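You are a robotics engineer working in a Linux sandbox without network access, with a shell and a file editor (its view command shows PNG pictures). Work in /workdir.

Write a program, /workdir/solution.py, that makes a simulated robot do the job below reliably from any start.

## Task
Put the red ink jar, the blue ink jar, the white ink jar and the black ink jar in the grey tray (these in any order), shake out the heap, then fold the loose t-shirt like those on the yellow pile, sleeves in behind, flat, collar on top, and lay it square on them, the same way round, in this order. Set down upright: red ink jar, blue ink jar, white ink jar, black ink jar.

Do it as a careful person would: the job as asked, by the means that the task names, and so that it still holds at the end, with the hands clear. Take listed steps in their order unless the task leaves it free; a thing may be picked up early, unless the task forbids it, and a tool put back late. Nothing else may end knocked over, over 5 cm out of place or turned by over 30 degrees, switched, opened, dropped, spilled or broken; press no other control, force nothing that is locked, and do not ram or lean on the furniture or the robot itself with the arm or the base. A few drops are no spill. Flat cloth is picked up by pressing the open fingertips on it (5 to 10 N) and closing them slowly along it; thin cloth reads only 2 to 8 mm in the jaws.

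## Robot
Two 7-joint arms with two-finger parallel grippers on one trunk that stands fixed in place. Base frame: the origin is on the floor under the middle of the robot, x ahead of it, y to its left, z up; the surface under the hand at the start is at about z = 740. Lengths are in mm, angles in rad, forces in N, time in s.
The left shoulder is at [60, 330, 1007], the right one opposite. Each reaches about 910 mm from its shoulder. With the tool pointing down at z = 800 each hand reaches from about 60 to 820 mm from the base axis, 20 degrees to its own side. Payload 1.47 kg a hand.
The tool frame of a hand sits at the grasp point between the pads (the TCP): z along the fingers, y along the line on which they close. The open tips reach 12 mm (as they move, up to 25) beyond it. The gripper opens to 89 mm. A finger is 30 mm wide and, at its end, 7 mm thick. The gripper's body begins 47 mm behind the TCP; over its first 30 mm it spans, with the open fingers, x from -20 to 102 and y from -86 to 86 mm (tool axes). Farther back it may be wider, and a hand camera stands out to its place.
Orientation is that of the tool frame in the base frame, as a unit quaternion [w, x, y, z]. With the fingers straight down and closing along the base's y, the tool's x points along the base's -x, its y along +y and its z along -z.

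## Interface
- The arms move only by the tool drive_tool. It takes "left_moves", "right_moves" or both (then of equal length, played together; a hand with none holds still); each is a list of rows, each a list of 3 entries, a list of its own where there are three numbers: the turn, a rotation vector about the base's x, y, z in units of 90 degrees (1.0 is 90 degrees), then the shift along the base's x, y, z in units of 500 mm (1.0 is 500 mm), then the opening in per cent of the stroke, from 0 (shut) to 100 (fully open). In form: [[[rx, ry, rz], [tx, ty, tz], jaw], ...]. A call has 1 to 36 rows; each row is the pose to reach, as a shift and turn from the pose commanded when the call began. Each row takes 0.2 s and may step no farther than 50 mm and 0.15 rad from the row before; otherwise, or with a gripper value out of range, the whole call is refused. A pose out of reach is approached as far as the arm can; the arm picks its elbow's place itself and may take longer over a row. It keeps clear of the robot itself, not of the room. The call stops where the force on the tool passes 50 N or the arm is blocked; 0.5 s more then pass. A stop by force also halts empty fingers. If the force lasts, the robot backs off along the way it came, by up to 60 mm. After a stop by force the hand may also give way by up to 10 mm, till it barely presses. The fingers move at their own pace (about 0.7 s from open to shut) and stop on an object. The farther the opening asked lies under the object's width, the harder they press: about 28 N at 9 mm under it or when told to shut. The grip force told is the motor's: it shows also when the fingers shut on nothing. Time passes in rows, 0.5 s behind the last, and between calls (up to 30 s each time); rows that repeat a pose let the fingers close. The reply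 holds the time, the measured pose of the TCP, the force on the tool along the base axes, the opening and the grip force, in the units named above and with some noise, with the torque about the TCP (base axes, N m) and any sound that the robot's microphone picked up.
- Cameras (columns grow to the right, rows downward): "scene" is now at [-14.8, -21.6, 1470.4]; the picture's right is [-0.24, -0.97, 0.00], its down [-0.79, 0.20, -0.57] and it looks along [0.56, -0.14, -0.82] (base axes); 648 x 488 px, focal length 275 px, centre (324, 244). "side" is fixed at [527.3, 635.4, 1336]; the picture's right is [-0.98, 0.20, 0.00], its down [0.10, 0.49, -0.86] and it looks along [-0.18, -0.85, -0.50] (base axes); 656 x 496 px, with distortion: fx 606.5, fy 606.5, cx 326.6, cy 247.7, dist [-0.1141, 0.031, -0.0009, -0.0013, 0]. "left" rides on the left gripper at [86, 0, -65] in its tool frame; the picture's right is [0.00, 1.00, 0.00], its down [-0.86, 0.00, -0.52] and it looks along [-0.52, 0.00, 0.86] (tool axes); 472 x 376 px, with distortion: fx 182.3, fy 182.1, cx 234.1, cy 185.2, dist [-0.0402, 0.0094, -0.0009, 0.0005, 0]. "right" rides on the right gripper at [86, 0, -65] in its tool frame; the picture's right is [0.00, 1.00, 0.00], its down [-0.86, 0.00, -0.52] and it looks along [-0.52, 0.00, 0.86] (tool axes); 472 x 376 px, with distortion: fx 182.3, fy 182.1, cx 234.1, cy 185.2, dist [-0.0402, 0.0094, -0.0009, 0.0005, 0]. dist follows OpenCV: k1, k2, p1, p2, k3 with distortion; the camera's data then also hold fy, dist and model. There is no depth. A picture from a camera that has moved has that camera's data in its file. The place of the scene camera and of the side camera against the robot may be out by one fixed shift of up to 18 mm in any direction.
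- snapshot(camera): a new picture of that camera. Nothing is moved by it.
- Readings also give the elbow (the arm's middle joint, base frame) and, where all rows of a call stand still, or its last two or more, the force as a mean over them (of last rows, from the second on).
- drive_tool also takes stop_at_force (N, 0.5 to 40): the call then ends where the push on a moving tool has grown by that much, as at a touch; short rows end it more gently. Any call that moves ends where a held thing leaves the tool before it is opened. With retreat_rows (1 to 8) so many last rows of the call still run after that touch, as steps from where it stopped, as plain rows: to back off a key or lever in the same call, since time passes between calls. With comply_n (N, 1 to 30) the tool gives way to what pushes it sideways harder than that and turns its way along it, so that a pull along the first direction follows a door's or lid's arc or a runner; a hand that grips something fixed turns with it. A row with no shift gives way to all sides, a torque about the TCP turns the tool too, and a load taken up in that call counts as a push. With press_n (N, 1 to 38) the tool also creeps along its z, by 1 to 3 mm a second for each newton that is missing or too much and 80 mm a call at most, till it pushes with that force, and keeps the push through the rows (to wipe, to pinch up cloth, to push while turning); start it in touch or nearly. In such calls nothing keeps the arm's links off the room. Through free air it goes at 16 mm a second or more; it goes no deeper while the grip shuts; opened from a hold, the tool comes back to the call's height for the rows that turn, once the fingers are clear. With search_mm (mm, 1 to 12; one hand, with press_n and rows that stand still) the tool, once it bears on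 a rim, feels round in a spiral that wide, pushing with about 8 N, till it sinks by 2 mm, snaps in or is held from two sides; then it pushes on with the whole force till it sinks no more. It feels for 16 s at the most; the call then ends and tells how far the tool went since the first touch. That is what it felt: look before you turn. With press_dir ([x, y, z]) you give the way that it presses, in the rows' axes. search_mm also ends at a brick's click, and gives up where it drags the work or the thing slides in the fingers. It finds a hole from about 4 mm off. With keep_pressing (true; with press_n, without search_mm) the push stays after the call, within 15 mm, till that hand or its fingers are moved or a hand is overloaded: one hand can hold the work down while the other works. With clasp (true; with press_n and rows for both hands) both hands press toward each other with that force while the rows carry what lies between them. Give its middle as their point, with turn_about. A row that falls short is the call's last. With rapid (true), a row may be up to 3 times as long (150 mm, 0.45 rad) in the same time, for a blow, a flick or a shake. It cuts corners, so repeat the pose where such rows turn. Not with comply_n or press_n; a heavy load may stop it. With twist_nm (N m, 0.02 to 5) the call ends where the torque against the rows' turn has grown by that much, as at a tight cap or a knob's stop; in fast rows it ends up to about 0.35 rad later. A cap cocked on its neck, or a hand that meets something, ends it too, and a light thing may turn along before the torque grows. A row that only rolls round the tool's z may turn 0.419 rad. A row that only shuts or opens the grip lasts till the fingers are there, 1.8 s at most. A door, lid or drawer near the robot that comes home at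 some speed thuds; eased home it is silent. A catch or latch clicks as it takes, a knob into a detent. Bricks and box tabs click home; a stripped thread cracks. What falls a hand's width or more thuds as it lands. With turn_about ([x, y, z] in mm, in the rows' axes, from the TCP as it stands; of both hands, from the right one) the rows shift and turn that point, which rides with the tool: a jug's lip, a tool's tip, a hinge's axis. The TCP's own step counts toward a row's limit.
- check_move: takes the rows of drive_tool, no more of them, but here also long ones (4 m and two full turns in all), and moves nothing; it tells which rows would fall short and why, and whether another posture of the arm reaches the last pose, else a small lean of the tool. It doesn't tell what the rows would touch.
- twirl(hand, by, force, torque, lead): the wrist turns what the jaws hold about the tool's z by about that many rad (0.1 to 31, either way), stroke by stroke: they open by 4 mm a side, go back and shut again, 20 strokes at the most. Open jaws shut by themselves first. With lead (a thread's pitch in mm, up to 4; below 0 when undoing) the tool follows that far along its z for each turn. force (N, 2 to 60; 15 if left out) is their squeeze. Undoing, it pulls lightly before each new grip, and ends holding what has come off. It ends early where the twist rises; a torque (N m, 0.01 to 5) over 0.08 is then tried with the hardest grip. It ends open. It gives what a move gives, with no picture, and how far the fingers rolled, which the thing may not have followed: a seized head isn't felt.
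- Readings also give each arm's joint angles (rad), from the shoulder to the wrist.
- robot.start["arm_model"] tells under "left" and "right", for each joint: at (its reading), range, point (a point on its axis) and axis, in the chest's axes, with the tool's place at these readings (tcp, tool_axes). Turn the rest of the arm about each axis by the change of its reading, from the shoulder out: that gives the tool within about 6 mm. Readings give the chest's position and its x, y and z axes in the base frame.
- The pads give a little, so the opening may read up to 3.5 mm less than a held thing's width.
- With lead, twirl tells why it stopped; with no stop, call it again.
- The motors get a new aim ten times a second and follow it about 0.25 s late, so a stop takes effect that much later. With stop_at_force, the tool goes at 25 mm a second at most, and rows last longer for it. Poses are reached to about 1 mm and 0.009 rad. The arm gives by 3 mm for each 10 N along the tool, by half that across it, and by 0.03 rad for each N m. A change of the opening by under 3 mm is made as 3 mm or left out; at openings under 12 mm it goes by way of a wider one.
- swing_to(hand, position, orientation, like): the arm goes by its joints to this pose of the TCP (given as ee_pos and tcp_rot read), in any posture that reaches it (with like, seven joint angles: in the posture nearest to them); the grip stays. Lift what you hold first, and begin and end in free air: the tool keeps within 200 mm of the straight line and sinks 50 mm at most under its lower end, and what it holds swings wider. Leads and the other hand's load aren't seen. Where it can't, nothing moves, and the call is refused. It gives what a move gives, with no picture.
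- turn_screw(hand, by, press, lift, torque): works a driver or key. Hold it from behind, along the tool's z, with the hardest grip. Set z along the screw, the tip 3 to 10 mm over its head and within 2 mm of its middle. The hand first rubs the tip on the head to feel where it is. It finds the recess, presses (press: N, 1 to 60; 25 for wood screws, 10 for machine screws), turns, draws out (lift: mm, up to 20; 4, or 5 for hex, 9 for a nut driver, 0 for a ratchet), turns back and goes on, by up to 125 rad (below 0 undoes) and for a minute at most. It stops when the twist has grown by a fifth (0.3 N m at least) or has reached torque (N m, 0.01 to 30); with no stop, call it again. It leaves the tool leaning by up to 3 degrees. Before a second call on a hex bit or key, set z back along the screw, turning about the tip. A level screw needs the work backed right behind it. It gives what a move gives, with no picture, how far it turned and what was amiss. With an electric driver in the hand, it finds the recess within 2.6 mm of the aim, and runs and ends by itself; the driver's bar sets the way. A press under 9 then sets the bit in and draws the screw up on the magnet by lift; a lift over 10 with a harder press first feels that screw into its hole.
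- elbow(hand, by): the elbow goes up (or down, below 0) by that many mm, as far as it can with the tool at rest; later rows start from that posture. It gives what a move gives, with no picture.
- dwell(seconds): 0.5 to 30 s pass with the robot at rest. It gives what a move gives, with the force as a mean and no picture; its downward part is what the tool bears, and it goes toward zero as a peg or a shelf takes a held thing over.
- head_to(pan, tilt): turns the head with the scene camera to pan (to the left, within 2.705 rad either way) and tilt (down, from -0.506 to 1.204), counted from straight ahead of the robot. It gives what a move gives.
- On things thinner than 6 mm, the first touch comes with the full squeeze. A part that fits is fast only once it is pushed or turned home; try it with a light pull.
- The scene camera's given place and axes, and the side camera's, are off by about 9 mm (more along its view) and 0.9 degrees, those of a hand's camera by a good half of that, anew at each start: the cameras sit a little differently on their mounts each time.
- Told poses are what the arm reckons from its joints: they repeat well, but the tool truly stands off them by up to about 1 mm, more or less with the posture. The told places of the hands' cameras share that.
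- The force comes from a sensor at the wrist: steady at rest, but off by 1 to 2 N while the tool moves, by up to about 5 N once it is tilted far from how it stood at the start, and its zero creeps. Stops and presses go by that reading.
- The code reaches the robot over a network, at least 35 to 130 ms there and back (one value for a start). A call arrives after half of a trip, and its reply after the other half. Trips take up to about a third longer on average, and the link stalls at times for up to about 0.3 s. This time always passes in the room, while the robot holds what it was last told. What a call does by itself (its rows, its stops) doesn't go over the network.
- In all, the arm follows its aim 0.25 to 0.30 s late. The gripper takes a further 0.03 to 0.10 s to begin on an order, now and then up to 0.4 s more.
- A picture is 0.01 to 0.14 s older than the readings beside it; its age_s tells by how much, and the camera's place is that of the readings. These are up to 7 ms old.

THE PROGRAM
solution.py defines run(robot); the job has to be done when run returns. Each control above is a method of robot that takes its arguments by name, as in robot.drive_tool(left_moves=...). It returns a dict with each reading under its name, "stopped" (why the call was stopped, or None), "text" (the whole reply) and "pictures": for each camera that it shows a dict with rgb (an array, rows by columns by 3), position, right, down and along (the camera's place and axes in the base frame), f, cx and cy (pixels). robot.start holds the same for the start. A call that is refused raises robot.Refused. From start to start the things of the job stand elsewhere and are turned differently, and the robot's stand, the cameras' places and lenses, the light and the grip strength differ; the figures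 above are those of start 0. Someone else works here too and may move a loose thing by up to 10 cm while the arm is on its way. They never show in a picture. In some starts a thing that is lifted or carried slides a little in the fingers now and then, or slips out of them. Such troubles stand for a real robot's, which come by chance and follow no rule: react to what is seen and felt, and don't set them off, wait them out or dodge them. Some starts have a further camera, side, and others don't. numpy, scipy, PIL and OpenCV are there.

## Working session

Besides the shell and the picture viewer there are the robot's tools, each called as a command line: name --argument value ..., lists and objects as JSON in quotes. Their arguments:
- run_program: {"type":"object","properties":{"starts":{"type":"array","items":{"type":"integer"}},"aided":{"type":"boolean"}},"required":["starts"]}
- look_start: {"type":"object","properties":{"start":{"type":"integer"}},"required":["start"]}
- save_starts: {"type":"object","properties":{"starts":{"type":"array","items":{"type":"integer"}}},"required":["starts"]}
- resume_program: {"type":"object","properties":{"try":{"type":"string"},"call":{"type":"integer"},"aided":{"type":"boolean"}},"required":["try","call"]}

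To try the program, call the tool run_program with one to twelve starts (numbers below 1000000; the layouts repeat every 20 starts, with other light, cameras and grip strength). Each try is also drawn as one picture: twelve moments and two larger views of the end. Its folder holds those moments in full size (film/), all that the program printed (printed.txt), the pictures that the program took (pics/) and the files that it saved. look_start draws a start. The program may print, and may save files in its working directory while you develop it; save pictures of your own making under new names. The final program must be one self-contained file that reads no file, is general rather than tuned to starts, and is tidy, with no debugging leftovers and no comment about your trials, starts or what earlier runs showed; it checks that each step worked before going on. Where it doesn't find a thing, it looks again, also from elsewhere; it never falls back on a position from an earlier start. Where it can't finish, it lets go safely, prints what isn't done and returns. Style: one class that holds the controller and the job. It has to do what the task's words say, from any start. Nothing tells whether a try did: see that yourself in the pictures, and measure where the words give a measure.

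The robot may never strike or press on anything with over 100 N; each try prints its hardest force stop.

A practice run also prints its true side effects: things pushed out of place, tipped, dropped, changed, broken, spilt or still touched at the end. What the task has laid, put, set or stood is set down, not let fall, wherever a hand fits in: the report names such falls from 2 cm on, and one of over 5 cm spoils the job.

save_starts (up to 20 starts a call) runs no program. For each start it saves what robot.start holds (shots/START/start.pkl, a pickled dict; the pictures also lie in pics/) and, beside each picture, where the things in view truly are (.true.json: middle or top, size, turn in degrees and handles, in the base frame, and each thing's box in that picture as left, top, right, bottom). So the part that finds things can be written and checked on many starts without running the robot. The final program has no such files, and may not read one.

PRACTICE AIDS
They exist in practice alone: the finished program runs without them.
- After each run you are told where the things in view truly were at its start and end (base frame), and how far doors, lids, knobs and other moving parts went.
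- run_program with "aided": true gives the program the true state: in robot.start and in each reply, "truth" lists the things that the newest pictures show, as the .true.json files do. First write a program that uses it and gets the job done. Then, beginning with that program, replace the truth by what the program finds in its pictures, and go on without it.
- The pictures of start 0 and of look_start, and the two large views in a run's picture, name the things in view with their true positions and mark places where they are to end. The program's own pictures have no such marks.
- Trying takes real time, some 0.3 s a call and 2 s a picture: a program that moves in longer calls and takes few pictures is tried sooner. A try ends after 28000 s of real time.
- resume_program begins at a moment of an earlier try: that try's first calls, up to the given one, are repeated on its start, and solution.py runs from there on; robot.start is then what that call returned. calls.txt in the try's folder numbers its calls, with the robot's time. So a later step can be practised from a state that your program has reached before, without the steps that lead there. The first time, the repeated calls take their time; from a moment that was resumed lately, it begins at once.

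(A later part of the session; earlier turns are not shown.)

```bash
cd /workdir; cat src/c_jars.py src/d_pile.py
```

```text
    # ---------------------------------------------------------------------- jars

    def find_lids(self, picture, centre, half):
        """The places of the jars' lids in a picture, by colour: discs that stand out on nearly all sides."""
        rgb, valid, xy = self.top_view(picture, self.table["right"] + LID_HEIGHT - 1, centre, half)
        masks = self.colour_masks(rgb)
        logs = np.log(rgb + 0.12)
        contrasts = {"red": logs[..., 0] - logs[..., 1], "blue": logs[..., 2] - logs[..., 0],
                     "white": logs.min(-1), "black": -logs.max(-1)}
        cells = np.stack(np.meshgrid(*[np.arange(-22, 23) * PIXEL] * 2))
        depth = JAR_RADIUS - np.hypot(*cells)
        sectors = []
        for sector in range(8):
            edge = ((self.bearing(cells) - 45 * sector) % 360 < 45) * depth * np.exp(-depth ** 2 / 24)
            sectors.append(np.where(edge > 0, edge / edge[edge > 0].sum(), -edge / edge[edge < 0].sum()))
        core = self.disc(JAR_RADIUS - 5).astype(np.float32)
        lids = {}
        for colour in JAR_COLOURS:
            sides = np.sort([cv2.filter2D(contrasts[colour], -1, kernel) for kernel in sectors], 0)
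            filled = cv2.filter2D((masks[colour] & valid).astype(np.float32), -1, core / core.sum()) > 0.85
            score = sides[1:5].mean(0) * filled
            if score.max() > 0.33:
                peak = score > 0.9 * score.max()
                peak &= np.linalg.norm(xy - xy.reshape(-1, 2)[score.argmax()], axis=-1) < 8
                lids[colour] = xy[peak].mean(0)
        return lids

    def lid_marks(self, picture, centre):
        lids = self.find_lids(picture, centre, 150)
        return [lids["red"], lids["blue"]] if "red" in lids and "blue" in lids else None

    def find_tray(self, picture, centre, half):
        """The middle and the turn of the tray: a square rim that is darker than what lies round it."""
        rgb, valid, xy = self.top_view(picture, self.table["right"] + TRAY_RIM, centre, half)
        light = np.clip(rgb.max(-1), 0.5, 0.85)
        cells = np.stack(np.meshgrid(*[np.arange(-76, 77) * PIXEL] * 2), -1)
        seen = cv2.erode(valid.astype(np.uint8), self.disc(TRAY_HALF + 10), borderValue=0) > 0

        def match(angle):
            sides = []
            for quarter in range(4):
                outward = self.heading(angle + 90 * quarter)
                depth = cells @ outward - TRAY_HALF
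                kernel = (np.abs(cells @ self.left_of(outward)) < TRAY_HALF - 12) * depth * np.exp(-depth ** 2 / 18)
                sides.append(cv2.filter2D(light, -1, (2 * kernel / np.abs(kernel).sum()).astype(np.float32)))
            score = (np.min(sides, 0) + np.mean(sides, 0)) * (seen & (np.min(sides, 0) > 0.04)) / 2
            best = np.unravel_index(score.argmax(), score.shape)
            return score[best], angle, best

        rough = max(map(match, range(-45, 45, 6)))[1]
        score, angle, best = max(map(match, (rough - 2, rough, rough + 2)))
        if score < 0.09:
            return None
        corners = [xy[best] + 2 ** 0.5 * self.heading(angle + 45 + 90 * quarter) * TRAY_HALF for quarter in range(4)]
        return {"centre": xy[best], "angle": angle, "corners": np.array(corners)}

    def survey_jars(self, around, wanted):
        """Look down on the tray and the jars, from further places while the tray or a wanted jar is not seen."""
        lids, tray = {}, None
        for offset in ((0, 0), (-80, 50), (80, 30), (-20, 170), (150, 200), (0, 400)):
            spot = around + offset
            picture = self.look_from("right", self.viewpoint("right", spot + [45, 0], 360, lean=(14, 0)))
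            lids = {**self.find_lids(picture, spot, 260), **lids}
            tray = tray or self.find_tray(picture, spot, 260)
            if tray and all(colour in lids for colour in wanted):
                break
        return lids, tray

    def grasp_yaw(self, neighbours):
        """The yaw at which the open fingers keep farthest from neighbours, given as offsets from the jar."""
        def room(yaw):
            across, closing = self.heading(yaw), self.heading(yaw + 90)
            gaps = [np.hypot(max(abs(offset @ across) - 15, 0), max(abs(offset @ closing) - 48, 0)) - JAR_RADIUS
                    for offset in neighbours]
            return min(gaps + [22]) - 0.01 * abs(yaw - 180)
        return max(range(120, 251, 5), key=room)

    def holds_jar(self):
        return abs(self.opening("right") - 2 * JAR_RADIUS) < 5

    def take_jar(self, colour, xy, yaw):
        """Look at a jar from right above it and grip it by its lid; returns its place, or None."""
        hand = "right"
        picture = self.look_from(hand, self.viewpoint(hand, xy, LID_HEIGHT + 125, yaw))
        seen = self.find_lids(picture, xy, 70).get(colour)
        if seen is None or np.linalg.norm(seen - xy) > 20:
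            return None
        over, near, down = (self.tips_at(hand, seen, height, yaw, jaw=68)
                            for height in (LID_HEIGHT + 35, LID_HEIGHT + 10, TRAY_RIM + 4))
        if self.move({hand: [over, near]}) and self.move({hand: [down]}, 5, stop_at_force=5):
            self.move({hand: [self.shifted(hand, jaw=0)]})
            if self.holds_jar():
                return seen
            self.move({hand: [self.shifted(hand, jaw=68)]})
        return None

    def carry_jar(self, xy, slot, others):
        """Carry the jar low to a slot of the tray and set it down by touch; True if it got there."""
        hand, way = "right", slot - xy
        in_the_way = any(np.linalg.norm(xy + way * np.clip((place - xy) @ way / (way @ way), 0, 1) - place) < 50
                         for place in others)
        lift = LID_HEIGHT + 2 if in_the_way else TRAY_RIM - 1
        lowest = self.aim[hand][2] - 14
        carried = self.move({hand: [self.shifted(hand, dz=lift), self.shifted(hand, *way, lift),
                                    self.shifted(hand, *way, 14)]}, 35)
        if self.holds_jar():
            self.move({hand: [self.shifted(hand, dz=lowest - self.aim[hand][2])]}, 3, stop_at_force=3)
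        carried = carried and self.holds_jar()
        self.move({hand: [self.shifted(hand, jaw=58)]})
        return carried

    def jar_stands_at(self, xy):
        """Whether the fingers feel the lid of an upright jar in the tray at a place."""
        top = self.touch("right", xy, LID_HEIGHT - 10)
        return top is not None and abs(top - self.table["right"] - LID_HEIGHT - 4) < 4

    def put_jars_in_tray(self):
        """Stand each jar in a corner of the tray, the nearest jar first and the farthest corners first."""
        around, placed, calibrated = np.array([490.0, -250.0]), {}, False
        for _ in range(14):
            lids, tray = self.survey_jars(around, [colour for colour in JAR_COLOURS if colour not in placed])
            if tray is None:
                return False
            around = (tray["centre"] + np.mean([tray["centre"], *lids.values()], 0)) / 2
            if not calibrated and not placed and "red" in lids and "blue" in lids:
                centre = (lids["red"] + lids["blue"]) / 2
                calibrated = self.calibrate("right", centre, self.table["right"] + LID_HEIGHT - 1,
                                            lambda picture: self.lid_marks(picture, centre))
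                self.tray_side = np.array([xy + [0, 2 * JAR_RADIUS] for xy in lids.values()])
                continue
            places = {**{colour: tray["centre"] + offset for colour, offset in placed.items()}, **lids}
            slots = tray["centre"] + (tray["corners"] - tray["centre"]) * SLOT_OFFSET / TRAY_HALF
            placed = {colour: xy - tray["centre"] for colour, xy in places.items()
                      if np.linalg.norm(slots - xy, axis=1).min() < 14}
            waiting = [colour for colour in places if colour not in placed]
            if not waiting:
                self.tray_side = np.vstack([self.tray_side, tray["corners"]])
                return len(placed) == len(JAR_COLOURS)
            colour = min(waiting, key=lambda name: np.linalg.norm(places[name] - tray["centre"]))
            xy = places.pop(colour)
            free = [slot for slot in slots if all(np.linalg.norm(slot - place) > 50 for place in places.values())]
            if not free:
                return False
            onward = self.unit(tray["centre"] - np.mean([lids[name] for name in waiting], 0) + 1e-3)
            last_row = max(slot @ onward for slot in free) - SLOT_OFFSET
            slot = min((slot for slot in free if slot @ onward > last_row), key=lambda slot: np.linalg.norm(slot - xy))
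            xy = self.take_jar(colour, xy, self.grasp_yaw([place - end for place in places.values() for end in (xy, slot)]))
            if xy is not None and self.carry_jar(xy, slot, places.values()) and self.jar_stands_at(slot):
                placed[colour] = slot - tray["centre"]
        return False

    # ---------------------------------------------------------------------- pile

    @staticmethod
    def shows_print(piece):
        return min(len(piece["red"]), len(piece["blue"])) * PIXEL ** 2 > 30

    def find_pile(self):
        """The rough place of the pile: the piece of cloth that shows the most of a print."""
        for spot in ((520, 330), (520, 120), (680, 400), (420, 500)):
            picture = self.look_from("left", self.viewpoint("left", np.add(spot, [60, 0]), 420, lean=(10, 0)))
            pieces = [piece for piece in self.cloth_pieces(picture, self.table["left"] + 35, spot, 400)
                      if self.shows_print(piece) and not piece["cut"]]
            if pieces:
                return max(pieces, key=lambda piece: len(piece["print"]))["centre"]
        return None

    def find_sails(self, picture, centre, z):
        pieces = [piece for piece in self.cloth_pieces(picture, z, centre, 170) if self.shows_print(piece)]
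        return [pieces[0][colour].mean(0) for colour in ("red", "blue")] if pieces else None

    def rectangle(self, piece, ahead):
        """The rectangle of a folded shirt whose collar lies roughly toward `ahead`."""
        outline, centre = piece["outline"], piece["centre"]
        stations, right, left = self.profile(outline, centre, ahead, self.left_of(ahead), -75, 65)
        across, near, _ = self.profile(outline, centre, self.left_of(ahead), ahead, -60, 60)
        slope = np.mean([self.fit_line(stations, right)[0], self.fit_line(stations, left)[0],
                         -self.fit_line(across, near)[0]])
        ahead = self.unit(ahead + slope * self.left_of(ahead))
        aside = self.left_of(ahead)
        _, right, left = np.median(self.profile(outline, centre, ahead, aside, -75, 65), 1)
        _, near, far = self.profile(outline, centre, aside, ahead, -70, 70)
        near, far = np.median(near), np.percentile(far, 85)
        return {"centre": centre + aside * (left + right) / 2 + ahead * (near + far) / 2, "ahead": ahead,
                "width": left - right, "length": far - near}

    def folded_shirt(self, centre, z):
        """Look straight down on a folded shirt that shows its print, and measure it."""
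        for offset in ((25, 0), (-20, 40), (70, -40)):
            picture = self.look_from("left", self.viewpoint("left", centre + offset, 330, lean=(12, 0)))
            pieces = [piece for piece in self.cloth_pieces(picture, z, centre, 250)
                      if self.shows_print(piece) and not piece["cut"]]
            if pieces:
                piece = min(pieces, key=lambda piece: np.linalg.norm(piece["centre"] - centre))
                ahead = self.heading(self.bearing(piece["red"].mean(0) - piece["blue"].mean(0)) - 90)
                return dict(piece, **self.rectangle(piece, self.rectangle(piece, ahead)["ahead"]))
        return None

    def measure_pile(self):
        """Feel the pile's height, correct the left camera on its print, and measure it."""
        for _ in range(3):
            centre = self.find_pile()
            if centre is None:
                return False
            top = self.touch("left", centre, 45)
            if top and self.calibrate("left", centre, top, lambda picture: self.find_sails(picture, centre, top)):
                self.pile = self.folded_shirt(centre, top - 8)
            if self.pile:
                self.pile["top"] = top
                return True
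        return False

    def find_lane(self):
        """The y of the line between the pile and the tray along which the open shirt has room, sleeves near."""
        def room(points):
            return np.where(points[:, 0] < 480, SLEEVE_REACH, HEM_WIDTH[1] / 2)
        pile = self.pile_footprint(0)
        return (np.min(pile[:, 1] - room(pile)) + 2 * np.max(self.tray_side[:, 1] + room(self.tray_side))) / 3

    def pile_footprint(self, margin):
        ahead = self.pile["ahead"] * (self.pile["length"] / 2 + margin)
        aside = self.left_of(self.pile["ahead"]) * (self.pile["width"] / 2 + margin)
        return self.pile["centre"] + np.array([ahead + aside, ahead - aside, -ahead - aside, aside - ahead])
```

```bash
cd /workdir; cat src/e_shake.py
```

```text
    # --------------------------------------------------------- handling of cloth

    def holds_cloth(self, hands):
        return all(0.6 < self.opening(hand) < 16 for hand in hands)

    def pinch(self, grasps, jaw=36.0, height=0.0, over=70.0):
        """Press the open fingertips on cloth and close them.  A grasp is the spot where they meet,
        the yaw, the lean, and the side from which one finger sweeps in while the other stays."""
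        approach, close = {}, {}
        for hand, (spot, yaw, lean, sweep) in grasps.items():
            start = spot + sweep * jaw / 2
            approach[hand] = [self.tips_at(hand, start, z, yaw, lean, jaw) for z in (over, height + 14)]
            close[hand] = ([self.tips_at(hand, start, z, yaw, lean, jaw) for z in (height + 7, height, height)]
                           + [self.tips_at(hand, spot, height, yaw, lean)] * 3)
        if self.move(approach, FAST) and self.move(close) and self.holds_cloth(grasps):
            return True
        self.let_go(dict.fromkeys(grasps, np.zeros(2)))
        return False

    def edge_grasp(self, hand, edge, outward, near_yaw, bite=BITE, lean=(0, 0)):
        lean = self.reach_lean(hand, edge, lean=lean, line=self.left_of(outward), most=32)
        return edge - outward * bite, self.yaw_along(outward, near_yaw), lean, outward

    def let_go(self, ways, jaw=30.0, back=10.0):
        """Open the fingers and draw each hand away to the side on which the cloth's edge is to fall."""
        paths = {}
        for hand, way in ways.items():
            xy, height = self.tips(hand)
            paths[hand] = [self.tips_at(hand, xy + way * (jaw / 2 + away), height + rise, self.aim[hand][3],
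                                        self.aim[hand][4:6], jaw)
                           for away, rise in ((0, 1), (0, 1), (back, 22), (back, 65))]
        self.move(paths)

    def take_edge(self, grasps, turn, **options):
        """Pinch both ends of an edge that is turned by an angle from lying across the lane."""
        self.grip_yaw = {hand: grasp[1] - turn for hand, grasp in grasps.items()}
        return self.pinch(grasps, **options)

    def set_down(self):
        """After a mishap: lower what the hands still hold onto the lane and let go of it."""
        self.raise_elbows()
        holders = [hand for hand in HANDS if self.holds_cloth([hand])]
        if len(holders) == 1:
            hand = holders[0]
            xy = np.array([540, self.lane - SIDE[hand] * 30])
            self.travel(**{hand: self.tips_at(hand, xy, max(self.tips(hand)[1], 100), self.aim[hand][3])})
            self.move({hand: [self.tips_at(hand, xy, 25, self.aim[hand][3])]})
        elif holders:
            half = min(np.linalg.norm(self.tips("left")[0] - self.tips("right")[0]) / 2, 170)
            self.sweep([self.holding((520, self.lane), height, half) for height in (max(self.tips("left")[1], 100), 25)])
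        self.let_go(dict.fromkeys(holders or HANDS, np.zeros(2)))

    def holding(self, middle, height, half, turn=0.0, lean=0.0):
        """Poses of both hands on an edge that is turned by an angle from lying across the lane."""
        poses = {}
        for hand in HANDS:
            xy = np.array(middle) + SIDE[hand] * half * self.heading(90 + turn)
            tilt = self.reach_lean(hand, xy, height, lean * self.heading(turn))
            poses[hand] = self.tips_at(hand, xy, height, self.grip_yaw[hand] + turn, tilt)
        return poses

    def sweep(self, stages, step=45.0):
        """Take both hands through their stages; True if they got through and still hold the cloth."""
        return self.move({hand: [stage[hand] for stage in stages] for hand in HANDS}, step) and self.holds_cloth(HANDS)

    def look_at_shirt(self, z=3.0):
        """The loose shirt as seen from above, or None."""
        for offset in ((0, 0), (-70, 0), (70, -60), (20, 110)):
            spot = np.array([550, self.lane]) + offset
            picture = self.look_from("left", self.viewpoint("left", spot, 530, lean=(11, 0)))
            pieces = self.cloth_pieces(picture, self.table["left"] + z, spot, 420, self.pile_footprint(12))
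            if pieces and not pieces[0]["cut"]:
                return pieces[0]
        return None

    # --------------------------------------------------------------- shaking out

    def corners(self, outline):
        """Indices of the convex corners of an outline that runs counter-clockwise."""
        before = np.roll(outline, 24, 0) - outline
        after = np.roll(outline, -24, 0) - outline
        angle = (self.bearing(before.T) - self.bearing(after.T)) % 360
        sharpest = np.min([np.roll(angle, shift) for shift in range(-14, 15)], 0)
        return np.flatnonzero((angle == sharpest) & (angle < 130))

    def find_hem(self, shirt):
        """The hem's two corners, counter-clockwise, if it lies free: a straight edge between square corners."""
        outline = shirt["outline"]
        corners = self.corners(outline)
        best, hem = 1.0, None
        for first in corners:
            rolled = np.roll(outline, -first, 0)
            for last in (corners - first) % len(outline):
                chord = rolled[last] - rolled[0]
                if not HEM_WIDTH[0] < np.linalg.norm(chord) < HEM_WIDTH[1]:
                    continue
                inward = self.left_of(self.unit(chord))
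                bow = np.abs((rolled[:last] - rolled[0]) @ inward).max()
                sides = (rolled[-40] - rolled[0], rolled[(last + 40) % len(rolled)] - rolled[last])
                skew = max(np.degrees(np.arccos(np.clip(self.unit(side) @ inward, -1, 1))) for side in sides)
                if max(bow / 28, skew / 35) < best:
                    best, hem = max(bow / 28, skew / 35), (rolled[0], rolled[last])
        return hem

    def shirt_frame(self, origin, along, **sizes):
        """A shirt's frame: the hem's middle, the way to the collar, and the way across toward the robot's left."""
        along = self.unit(along)
        return dict(sizes, origin=origin, along=along, across=self.left_of(along) * np.sign(along[0]))

    def flat_frame(self, shirt, hem):
        """The frame of a shirt that lies open, with its half width and its length; else None."""
        frame = self.shirt_frame(np.mean(hem, 0), self.left_of(hem[1] - hem[0]))
        stations, low, high = self.profile(shirt["outline"], frame["origin"], frame["along"], frame["across"], 15, 200)
        if len(stations) < 35:
            return None
        slope, offset = self.fit_line(stations, (low + high) / 2)
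        frame = self.shirt_frame(self.place(frame, offset, 0), frame["along"] + slope * frame["across"],
                                 half=np.median(high - low) / 2)
        frame["length"] = ((shirt["outline"] - frame["origin"]) @ frame["along"]).max()
        _, low, high = self.profile(shirt["outline"], frame["origin"], frame["along"], frame["across"], 15, frame["length"] - 80)
        whole = min(-low.max(), high.min()) > frame["half"] - 16 and 2 * frame["half"] > HEM_WIDTH[0] + 25
        return frame if whole and SHIRT_LENGTH[0] < frame["length"] < SHIRT_LENGTH[1] else None

    def far_ends(self, shirt, across):
        """The two points of the shirt that lie farthest apart on the free table; or, with `across`, the point
        that lies farthest from the line between those and the one of them that is farther from it."""
        outline = shirt["outline"]
        points = outline[np.abs(outline[:, 1] - self.lane) < SLEEVE_REACH - 10][::3]
        spans = np.linalg.norm(points[:, None] - points, axis=-1)
        ends = points[list(np.unravel_index(spans.argmax(), spans.shape))]
        if not across:
            return ends
        third = points[np.abs((points - ends[0]) @ self.left_of(ends[1] - ends[0])).argmax()]
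        return third, max(ends, key=lambda end: np.linalg.norm(end - third))

    def print_side(self, shirt, left):
        """1 if the print shows with its red sail toward `left`, -1 if the other way round, 0 if it does not show."""
        return self.shows_print(shirt) and np.sign((shirt["red"].mean(0) - shirt["blue"].mean(0)) @ left)

    def stretch_by_ends(self, ends):
        """Take two ends of the shirt, lift them and draw them apart till it is taut; returns half the span."""
        line, bite = self.unit(ends[0] - ends[1]), 38
        turn = (self.bearing(line) + 90) % 360 - 180
        grasps = {hand: self.edge_grasp(hand, end, SIDE[hand] * line, 180 + turn, bite) for hand, end in zip(HANDS, ends)}
        if not self.take_edge(grasps, turn, jaw=bite + 7, height=3, over=130):
            return None
        middle, half = np.mean(ends, 0), max(np.linalg.norm(ends[0] - ends[1]) / 2 - bite, 110)
        if self.sweep([self.holding(middle + ([520, self.lane] - middle) * part, 280 * part ** 0.5, half, turn * (1 - part))
                       for part in (0.25, 0.5, 0.75, 1)], 80):
            self.raise_elbows()
            self.move({hand: [self.shifted(hand, dy=SIDE[hand] * (270 - half))] for hand in HANDS}, 5, stop_at_force=2.5)
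            if self.holds_cloth(HANDS):
                return (self.tips("left")[0][1] - self.tips("right")[0][1]) / 2 - 5
        self.set_down()
        return None

    def spread_by_ends(self, ends, red_side=np.zeros(2)):
        """Stretch and shake the shirt between two of its ends and lay it on its face: along the lane if the head's
        camera sees it facing the robot, else across it, so that the hem can be taken with the other hands."""
        ends = sorted(ends, key=lambda xy: -self.bearing(xy))
        half = self.stretch_by_ends(ends)
        if half is None:
            return
        pieces = self.cloth_pieces(self.snapshot("scene"), self.table["left"] + 220, (520, self.lane), 170)
        facing = (bool(pieces) and self.print_side(pieces[0], [0, 1])) or red_side @ (ends[0] - ends[1])
        self.log('  facing', facing, round(half))
        P = self.P
        if facing >= 0:
            turn, first, last = 0, np.array([690, self.lane]), np.array([390, self.lane])
            if P.get('away'):
                first, last = np.array([385, self.lane]), np.array([675, self.lane])
            stages = [self.holding(first, height, half) for height in (365, 365, 305, 365, 365)]
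        else:
            turn, last = 90, np.array([510, max(self.lane - 110, -45)])
            first = last + [0, P.get('siderun', 130)]
            stages = [self.holding((520, self.lane), height, half) for height in (365, 305, 365, 365)]
            stages += [self.holding(first, 330, half - 20, angle) for angle in (30, 60, 90, 90)]
        stages += [self.holding(first + (last - first) * part, 315 - 305 * part, half - 20 * max(part, turn > 0), turn)
                   for part in (0, 0.14, 0.28, 0.42, 0.56, 0.7, 0.83, 0.93, 1)]
        if self.sweep(stages, 80):
            self.let_go({hand: SIDE[hand] * self.heading(turn + 90) for hand in HANDS}, back=0)
        else:
            self.set_down()

    def lay_out_by_hem(self, corners, outward):
        """Hang the shirt from the corners of its hem, shake it, and draw it out along the lane."""
        line = self.unit(corners[0] - corners[1])
        turn = (self.bearing(line) + 90) % 360 - 180
        grasps = {hand: self.edge_grasp(hand, corner - SIDE[hand] * line * 14, outward, (90 if turn > 25 else 270) + turn)
                  for hand, corner in zip(HANDS, corners)}
        if not self.take_edge(grasps, turn):
            return
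        middle, half = np.mean(corners, 0), np.linalg.norm(corners[0] - corners[1]) / 2 - 13
        lifted = self.sweep([self.holding(middle + ([540, self.lane] - middle) * part, 5 + 260 * part, half, turn * (1 - part))
                             for part in (0.25, 0.5, 0.75, 1)], 90)
        self.raise_elbows()
        stations = {1: [(570, 465), (570, 425), (570, 465), (570, 465), (510, 465), (460, 465), (410, 465), (377, 455), (353, 445),
                        (330, 435), (330, 435), (340, 417), (350, 400), (385, 372)],
                    2: [(400, 465), (400, 425), (400, 465), (400, 465), (377, 455), (353, 445), (330, 435), (330, 435), (340, 417), (350, 400), (385, 372)],
                    3: [(600, 465), (600, 425), (600, 465), (600, 465), (560, 400), (500, 350), (430, 340), (360, 350), (330, 400),
                        (330, 435), (330, 435), (340, 417), (350, 400), (385, 372)]}[self.P.get('hang', 1)]
        stations += [(420 + 270 * i / 7, 345 - 295 * i / 7) for i in range(8)] + [(712, 28), (733, 7)]
        if lifted and self.sweep([self.holding((x, self.lane), height, half, lean=10) for x, height in stations], 90):
            self.let_go(dict.fromkeys(HANDS, np.array([1.0, 0.0])))
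        else:
            self.set_down()

    def shake_out(self):
        """Work the heap until the shirt lies open along the lane, face down and with its collar near."""
        spreads, hung = 0, False
        for _ in range(10):
            shirt = self.look_at_shirt()
            if shirt is None:
                return None
            hem = self.find_hem(shirt)
            if hem is None:
                self.spread_by_ends(self.far_ends(shirt, across=spreads % 3 > 0))
                spreads, hung = spreads + 1, False
                continue
            left = self.unit(hem[0] - hem[1])
            outward = self.left_of(left)
            face_up = self.print_side(shirt, left) > 0
            frame = self.flat_frame(shirt, hem) if hung and not self.shows_print(shirt) else None
            if frame and frame["along"][0] < -0.97:
                return shirt, frame
            corners = hem if face_up else hem[::-1]
            hung = self.bearing(corners[0]) > self.bearing(corners[1]) - 3
            if hung:
                self.lay_out_by_hem(corners, outward)
            else:
                top = shirt["outline"][(hem[0] - shirt["outline"]) @ outward > 120]
                self.spread_by_ends(top[[(top @ left).argmax(), (top @ left).argmin()]], corners[0] - corners[1])
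        return None
```

```bash
cd /workdir; cat src/f_fold.py dev/x.py dev/hook.py; cat dev/lg.sh dev/build.sh
```

```text
    # ------------------------------------------------------------------- folding

    @staticmethod
    def place(frame, across, along):
        return frame["origin"] + across * frame["across"] + along * frame["along"]

    def arc(self, hand, grasp, end, lean, rise, rows, early=1):
        """Poses that carry pinched cloth over a fold, low enough to leave it slack."""
        start, yaw, first_lean, _ = grasp
        peak = 0.375 * np.linalg.norm(end - start)
        poses = []
        for part in np.arange(1, rows + 1) / rows:
            done = (part + np.sin(np.pi * part / 2) ** 2) / 2
            poses.append(self.tips_at(hand, start + (end - start) * done, peak * np.sin(np.pi * part) + rise * part,
                                      yaw, first_lean + (lean - first_lean) * min(1, early * done)))
        return poses

    def reach_out(self, shirt, frame, side):
        """How far the outline reaches to one side, at stations from the hem to the shoulder."""
        stations, _, reach = self.profile(shirt["outline"], frame["origin"], frame["along"], side * frame["across"], 15, 375)
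        return stations, reach

    def side_fold(self, hand, frame, side, reach, station, crease, lean):
        """A grasp at a side of the shirt, and the arc that folds it in about a crease."""
        outward, ahead = side * frame["across"], -frame["along"]
        grasp = self.edge_grasp(hand, self.place(frame, side * reach, station), outward, 180, lean=ahead * (lean @ ahead))
        end = grasp[0] - outward * 2 * (reach - BITE - crease)
        lean = self.reach_lean(hand, end - 30 * outward, lean=lean, line=ahead)
        return grasp, self.arc(hand, grasp, end, lean, 7 if hand == "left" else 12, 8, early=4)

    def fold_side(self, shirt, frame, side):
        """Fold one side in: the right hand takes the sleeve and makes room, then the left one takes the hem's corner."""
        stations, reach = self.reach_out(shirt, frame, side)
        tip = reach[stations > 250].max()
        sleeve = np.median(stations[(stations > 250) & (reach > tip - 6)])
        outward, crease = side * frame["across"], self.P.get('crease', 87)
        self.log('  ends', round(tip), round(sleeve), np.median(reach[stations < 40]).round())
        cuff, cuff_arc = self.side_fold("right", frame, side, tip - 3, sleeve, crease - self.P.get('scor', 7), self.P.get('sflip', 20) * outward)
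        corner, corner_arc = self.side_fold("left", frame, side, np.median(reach[stations < 40]), 18, crease + self.P.get('hcor', 4),
                                            -22 * frame["along"])
        self.travel(left=self.rest_pose("left") + [0, 110 * (side + 1), 0, 0, 0, 0, 0])
        if not self.pinch({"right": cuff}):
            return False
        self.move({"right": cuff_arc[1:2]})
        self.move({"left": [self.tips_at("left", corner[0], 150, *corner[1:3], 36)]}, FAST)
        if not self.pinch({"left": corner}):
            self.move({"right": [cuff_arc[0], self.tips_at("right", cuff[0], 8, *cuff[1:3])]})
            self.let_go({"right": outward})
            return False
        self.move({"left": corner_arc, "right": cuff_arc[1:2] + cuff_arc[1:]})
        self.let_go(dict.fromkeys(HANDS, -outward))
        return True

    def refit(self, shirt, frame, side):
        """The frame again, from the hem and a side that is still open."""
        stations, _, reach = self.profile(shirt["outline"], frame["origin"], frame["along"], side * frame["across"], 25, 200)
        slope, offset = self.fit_line(stations, side * (reach - frame["half"]))
        frame = dict(frame, **self.shirt_frame(self.place(frame, offset, 0), frame["along"] + slope * frame["across"]))
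        hem = np.median(self.profile(shirt["outline"], frame["origin"], side * frame["across"], frame["along"], 0, 130)[1])
        return dict(frame, origin=self.place(frame, 0, hem))

    def strip_frame(self, shirt, frame):
        """The frame of the strip that is left when both sides are folded in."""
        stations, low, high = self.profile(shirt["outline"], frame["origin"], frame["along"], frame["across"], 20, 380)
        self.log('  strip', low[::12].round().tolist(), high[::12].round().tolist())
        slope, offset = self.fit_line(stations, (low + high) / 2)
        frame = self.shirt_frame(self.place(frame, offset, 0), frame["along"] + slope * frame["across"],
                                 half=np.median(high - low) / 2, spread=np.ptp(high - low))
        _, hem, collar = self.profile(shirt["outline"], frame["origin"], frame["across"], frame["along"], -70, 70)
        return dict(frame, origin=self.place(frame, 0, np.median(hem)), length=np.percentile(collar, 85) - np.median(hem))

    def fold_in_half(self, shirt, frame):
        """Carry the strip's collar over to its hem, so that the part with the collar is as long as the pile."""
        outward = frame["along"]
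        crease = frame["length"] - self.pile["length"] - self.P.get('longer', 30)
        grasps = {}
        for hand in HANDS:
            across = SIDE[hand] * max(frame["half"] - 22, 64)
            ends = self.profile(shirt["outline"], frame["origin"], frame["across"], frame["along"], across - 10, across + 10)
            edge = self.place(frame, across, np.median(ends[2]))
            grasps[hand] = self.edge_grasp(hand, edge, outward, 180 + 90 * SIDE[hand], bite=self.P.get('hbite', 24))
        if not self.pinch(grasps, jaw=44, height=1):
            return False
        paths = {}
        for hand, grasp in grasps.items():
            end = grasp[0] - 2 * outward * ((grasp[0] - frame["origin"]) @ outward - crease)
            lean = self.reach_lean(hand, end - 30 * outward, lean=-outward * self.P.get('hlean', 25), line=outward)
            paths[hand] = self.arc(hand, grasp, end, lean, 12, 12)
        self.move(paths)
        self.let_go(dict.fromkeys(HANDS, -outward), 35)
        return True

    def misfit(self, packet):
        """How far a folded shirt is from the pile's size or from a rectangle, as a share of what is allowed."""
        offsets = packet["outline"] - packet["centre"]
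        beyond = max(np.abs(offsets @ packet["ahead"]).max() - packet["length"] / 2,
                     np.abs(offsets @ self.left_of(packet["ahead"])).max() - packet["width"] / 2)
        self.log('  misfit', round(beyond), round(packet['width']), round(packet['length']))
        return max(abs(packet["width"] - self.pile["width"]) / 25, abs(packet["length"] - self.pile["length"]) / 25, beyond / 15)

    def fold(self, shirt, frame):
        """Fold both sides onto the back and then the collar over; returns the folded shirt if it is neat."""
        for side in (-1, 1):
            for _ in range(3):
                folded = self.fold_side(shirt, frame, side)
                shirt = self.look_at_shirt(5)
                if shirt is None:
                    return None
                if folded:
                    break
                frame = self.refit(shirt, frame, side)
            frame = self.refit(shirt, frame, 1) if side < 0 else self.strip_frame(shirt, frame)
            reach = self.reach_out(shirt, frame, side)[1]
            self.log('side', side, folded, reach[::9].round().tolist(), self.brief(frame), self.tr())
            if np.abs(reach - self.pile["width"] / 2).max() > self.P.get('tol', 40):
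                return None
        for _ in range(3):
            folded = self.fold_in_half(shirt, frame)
            shirt = self.look_at_shirt(15 if folded else 5)
            if shirt is None:
                return None
            if folded:
                packet = dict(shirt, **self.rectangle(shirt, self.rectangle(shirt, -frame["along"])["ahead"]))
                self.log('half', self.brief(packet), self.tr())
                return packet if self.print_side(packet, [0, 1]) > 0 and self.misfit(packet) < self.P.get('neat', 3) else None
            frame = self.strip_frame(shirt, frame)
        return None

    # --------------------------------------------------------- laying on the pile

    def lay_on_pile(self, packet, base=0.0):
        """Hang the folded shirt from the corners of its fold and draw it onto the pile, collar first."""
        P, pile = self.P, self.pile
        bite, half = P.get('cbite', 28), max(packet["width"] / 2 - P.get('cin', 20), 64)
        fold = packet["centre"] - packet["ahead"] * packet["length"] / 2
        turn = self.bearing(packet["ahead"])
        grasps = {hand: self.edge_grasp(hand, fold + SIDE[hand] * half * self.left_of(packet["ahead"]), -packet["ahead"],
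                                        180 + 90 * SIDE[hand], bite) for hand in HANDS}
        if not self.take_edge(grasps, turn, jaw=bite + 22, height=base + 4, over=base + 80):
            return False
        hang, top = packet["length"] - bite, pile["top"] - self.table["left"]
        high = hang + top + 25
        start = fold + packet["ahead"] * bite
        stages = [self.holding(start + packet["ahead"] * hang * 0.4 * part * (base == 0), base + (high - base) * part, half, turn, 15 * part)
                  for part in (0.1, 0.3, 0.65, 1)]
        ahead, turn = pile["ahead"], self.bearing(pile["ahead"])
        near = pile["centre"] - ahead * (packet["length"] / 2 - bite + 3)
        corner, run = near - self.left_of(ahead) * half, hang - 15
        while run > hang / 2 and not self.reaches("right", corner + ahead * run, hang + top,
                                                  self.reach_lean("right", corner + ahead * run, hang + top, ahead * 15)):
            run -= 5
        self.log('  run', round(run), round(hang))
        stages += [self.holding(near + ahead * run, high, half, turn, 15)] * 3
        if not self.sweep(stages):
            self.set_down()
            return False
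        stages = []
        for part in np.arange(0, 11) / 10:
            bulge = P.get('bulge', 0.3) * part * (1 - part)
            stages.append(self.holding(near + ahead * min(run, hang * (1 - part - bulge)), top + 4 + hang * (1 - part + bulge), half, turn,
                                       15 + (P.get('drop', 20) - 15) * part))
        self.sweep(stages)
        self.let_go(dict.fromkeys(HANDS, -ahead), 30, back=P.get('back', 15))
        return True


    def run(self):
        P = self.P
        self.state.update(self.robot.head_to(pan=0.1, tilt=0.85))
        self.log('table', self.feel_table(), self.table)
        self.log('jars', self.put_jars_in_tray(), self.mount['right'].round(2))
        self.log('pile', self.measure_pile(), self.mount['left'].round(2), self.brief(self.pile), self.tr('folded yellow t-shirt'))
        self.lane = self.find_lane()
        self.log('lane', self.lane)
        if P.get('dry'):
            return self.dry_run()
        shirt, frame = self.shake_out()
        self.log('flat', self.brief(frame), self.tr())
        packet = self.fold(shirt, frame)
        ok = self.lay_on_pile(packet)
        res = self.folded_shirt(self.pile['centre'], self.pile['top'] + 15)
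        self.log('laid', ok, self.brief(res), res and self.misfit(res), self.tr(), self.tr('folded yellow t-shirt'))
        self.look_from('right', self.viewpoint('right', self.pile['centre'] + [-20, -300], 150, 260, (6, 62)))
        self.look_from('left', self.viewpoint('left', self.pile['centre'] + [-170, 0], 230, 180, (40, 0)))
        self.travel()


import time, traceback
LOG = open('log.txt', 'w')
IDS={(408, -345): 0, (468, -407): 1, (432, -324): 2, (428, -320): 3, (353, -299): 4, (393, -345): 5, (446, -400): 6, (425, -429): 7, (431, -424): 8, (425, -476): 9, (463, -398): 10, (485, -378): 11, (415, -372): 12, (456, -426): 13, (412, -423): 14, (429, -416): 15, (407, -400): 16, (401, -409): 17, (461, -427): 18, (376, -270): 19}
class Dev(Job):
    def __init__(self, robot):
        self.t0 = time.time(); self.truth = {}; self.calls = 0
        super().__init__(robot)
        p = robot.start['right_ee_pos']
        self.k = min(IDS.items(), key=lambda kv: np.hypot(kv[0][0]-p[0], kv[0][1]-p[1]))[1]
        self.P = PARAMS.get(self.k, {})
    def log(self, *a): print(f"[{self.state['time_s']:.1f} w{time.time()-self.t0:.0f}]", *a, file=LOG, flush=True)
    def brief(self, d): return None if d is None else {k: np.round(v, 3 if k in ('ahead','along') else 1).tolist() for k, v in d.items() if np.size(v) <= 2 and k not in ('across','cut','red','blue','print')}
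    def tr(self, name='yellow t-shirt'):
        t = self.truth.get(name); return t and {k: v for k, v in t.items() if k not in ('name', 'box')}
    def shot(self, what): self.snapshot('scene'); self.snapshot('side'); self.log(what, self.tr())
    def snapshot(self, camera):
        p = super().snapshot(camera)
        for t in self.state.get('truth', []): self.truth[t['name']] = t
        return p
    def play(self, tracks, options):
        import sys
        if self.dry:
            for h, t in tracks.items():
                for p in t: p[2] = max(p[2], 895)
        ok = super().play(tracks, options)
        f = sys._getframe(1); names = []
        while f and len(names) < 2:
            if f.f_code.co_name not in ('move', '<genexpr>', 'sweep'): names.append(f.f_code.co_name)
            f = f.f_back
        if not ok or names[0] not in ('look_from','travel','touch') or self.dry:
            self.log('   ', '<'.join(names), 'ok' if ok else 'SHORT', *[f"| {h[0].upper()} {self.measured(h, self.aim[h][3], 0)[:6].round().astype(int).tolist()} F{np.round(self.state[h+'_ft_force'],1).tolist()} o{self.state[h+'_opening']} g{self.state[h+'_grip_force']} E{np.round(self.state[h+'_elbow']).astype(int).tolist()}" + (f" J{np.round(self.state[h+'_joint angles'],1).tolist()}" if self.dry or not ok else '') + ('' if ok else f" want {t[-1][:6].round().astype(int).tolist()}") for h, t in tracks.items()], (self.state['stopped'] or '')[:150], '' if ok or self.state['stopped'] else self.state['text'][-260:].replace('\n', ' '))
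        return ok
    dry = False
    def raise_elbows(self):
        b = [np.round(self.state[h+'_elbow']).tolist() for h in HANDS]; t = self.state['time_s']
        super().raise_elbows()
        if self.state['time_s'] != t: self.log('    ELBOW', b, [np.round(self.state[h+'_elbow']).tolist() for h in HANDS], round(self.state['time_s']-t, 1))
    def dry_run(self):
        self.dry = True
        self.holds_cloth = lambda hands: True
        half=[(160,0),(160,250),(190,262),(240,332),(178,365),(50,421),(0,402)]
        pts=half+[(-u,a) for u,a in half[-2::-1]]
        L = self.lane
        def mk(o,al):
            al=np.array(al,float); ac=np.array([al[1],-al[0]]); Q=np.array([np.array(o)+u*ac+a*al for u,a in pts])
            return {'outline':np.concatenate([np.linspace(Q[i],Q[(i+1)%len(Q)],int(np.linalg.norm(Q[i]-Q[(i+1)%len(Q)])/1.5),endpoint=False) for i in range(len(Q))])}
        look = lambda: self.look_from("left", self.viewpoint("left", (550, self.lane), 530, lean=(11, 0)))
        mv = self.move
        def move(paths, step=45.0, **o):
            if o.get('stop_at_force') == 2.5: return mv({h: [self.pose(self.aim[h][0], L + SIDE[h]*210, *self.aim[h][2:4])] for h in HANDS})
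            return mv(paths, step, **o)
        self.move = move
        self.cloth_pieces = lambda *a: []
        A = lambda *a: np.array(a, float)
        look()
        if self.P['dry'] == 'B':
            self.spread_by_ends([A(470, L+130), A(600, L-60)], A(0, -1)); look()
            self.lay_out_by_hem([A(350, 150), A(670, 150)], A(0, 1)); look()
        else:
            self.spread_by_ends([A(470, L+130), A(600, L-60)], A(0, 1)); look()
            self.lay_out_by_hem([A(690, L+160), A(690, L-160)], A(1, 0)); look()
        s=mk((755,L),(-1,0)); f=self.flat_frame(s,Job.find_hem(self,s))
        for side in (-1, 1): self.fold_side(s, f, side); look()
        self.fold_in_half(s, dict(f, half=87)); look()
        self.lay_on_pile(dict(centre=A(675, L), ahead=A(1, 0), length=218, width=178)); look()
        self.dry = False
        self.look_from('right', self.viewpoint('right', self.pile['centre'] + [-20, -300], 150, 260, (6, 62)))
        self.look_from('left', self.viewpoint('left', self.pile['centre'] + [-170, 0], 230, 180, (40, 0)))
        self.travel()
    def find_lids(self, picture, centre, half):
        l = super().find_lids(picture, centre, half)
        self.log('  lids err', {c: (xy - self.truth[c+' ink jar']['centre'][:2]).round().tolist() if c+' ink jar' in self.truth else xy.round().tolist() for c, xy in l.items()})
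        return l
    def find_tray(self, picture, centre, half):
        t = super().find_tray(picture, centre, half)
        self.log('  tray', self.brief(t), self.tr('grey tray') and (self.tr('grey tray')['centre'], self.tr('grey tray')['yaw']))
        return t
    def find_hem(self, shirt):
        h = super().find_hem(shirt)
        self.log('  hem', h and np.round(h).tolist(), self.brief(shirt), self.tr())
        return h
def run(robot):
    try: Dev(robot).run()
    except Exception: print(traceback.format_exc()[-900:]); print(traceback.format_exc(), file=LOG, flush=True)
# usage: lg.sh run from-pattern to-pattern
sed -n "/$2/,/$3/p" /workdir/runs/$1/log.txt | sed -e "s/'//g; s/\.0\([],} ]\)/\1/g; s/, /,/g; s/  */ /g; s/ w[0-9]*\]/]/" | cut -c1-${4:-210}
cd /workdir; cat src/[a-f]_*.py dev/x.py dev/params.py dev/hook.py > solution.py; python -m py_compile solution.py
```

```bash
cd /workdir; sh dev/lg.sh 011_start0 table jars 260 | head -70
```

```text
[13.7] touch<feel_table SHORT | L [418,-71,764,180,0,0] F[-0.1,0.2,0.8] o0 g22.1 E[214,212,1232] J[0.6,0.5,0.3,2,-0.2,0.7,1] want [418,-72,742,180,0,0] stopped in row 10 (left hand): the force on the tool changed by as much as was asked; the commanded pose now
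[21.7] touch<feel_table SHORT | R [418,-72,764,180,0,0] F[0,0.1,0] o0 g21.7 E[173,-259,1273] J[0.5,0.3,0.1,2.3,-0.1,0.5,0.7] want [418,-72,742,180,0,0] stopped in row 10 (right hand): the force on the tool changed by as much as was asked; the commanded pose no
[22.5] table True {left: np.float64(738.88),right: np.float64(739.0999999999999)}
[26.2] lids err {red: [-8,-7],blue: [-9,-9],white: [-13,-8],black: [-6,-8]}
[26.2] tray {centre: [549.5,-280.5],angle: 1} ([556,-273,761],-89.0)
[29.8] lids err {red: [-2,8],blue: [-2,5],white: [-4,9],black: [-5,3]}
[32.2] lids err {red: [-9,-0],blue: [-10,-2],white: [-17,1],black: [-4,-3]}
[34.8] lids err {red: [-4,-7],blue: [-4,-10],white: [-6,-10],black: [-6,-9]}
[37.6] lids err {red: [-1,-9],blue: [-4,-11],white: [-7,-10],black: [3,-10]}
[41.6] lids err {red: [8,-6],blue: [9,-11],white: [5,-8],black: [6,-8]}
[41.6] calib right 5 798.1 [-2.8700e+00 -5.2200e+00 3.3100e+00 -4.7000e-01 6.0000e-01 -1.9000e-01
 4.2662e+02 -2.3724e+02 4.2766e+02 -3.1757e+02 7.9887e+02] 1.54
[44.6] lids err {red: [1,-1],blue: [-1,-1],white: [-3,-1],black: [3,-0]}
[44.6] tray {centre: [556.7,-281.1],angle: 1} ([556,-273,761],-89.0)
[47.9] lids err {blue: [2,-1],black: [4,0]}
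[49.2] take_jar<put_jars_in_tray ok | R [428,-316,828,220,0,0] F[-0.1,-0.1,0] o68.4 g0.1 E[87,-339,1303] 
```

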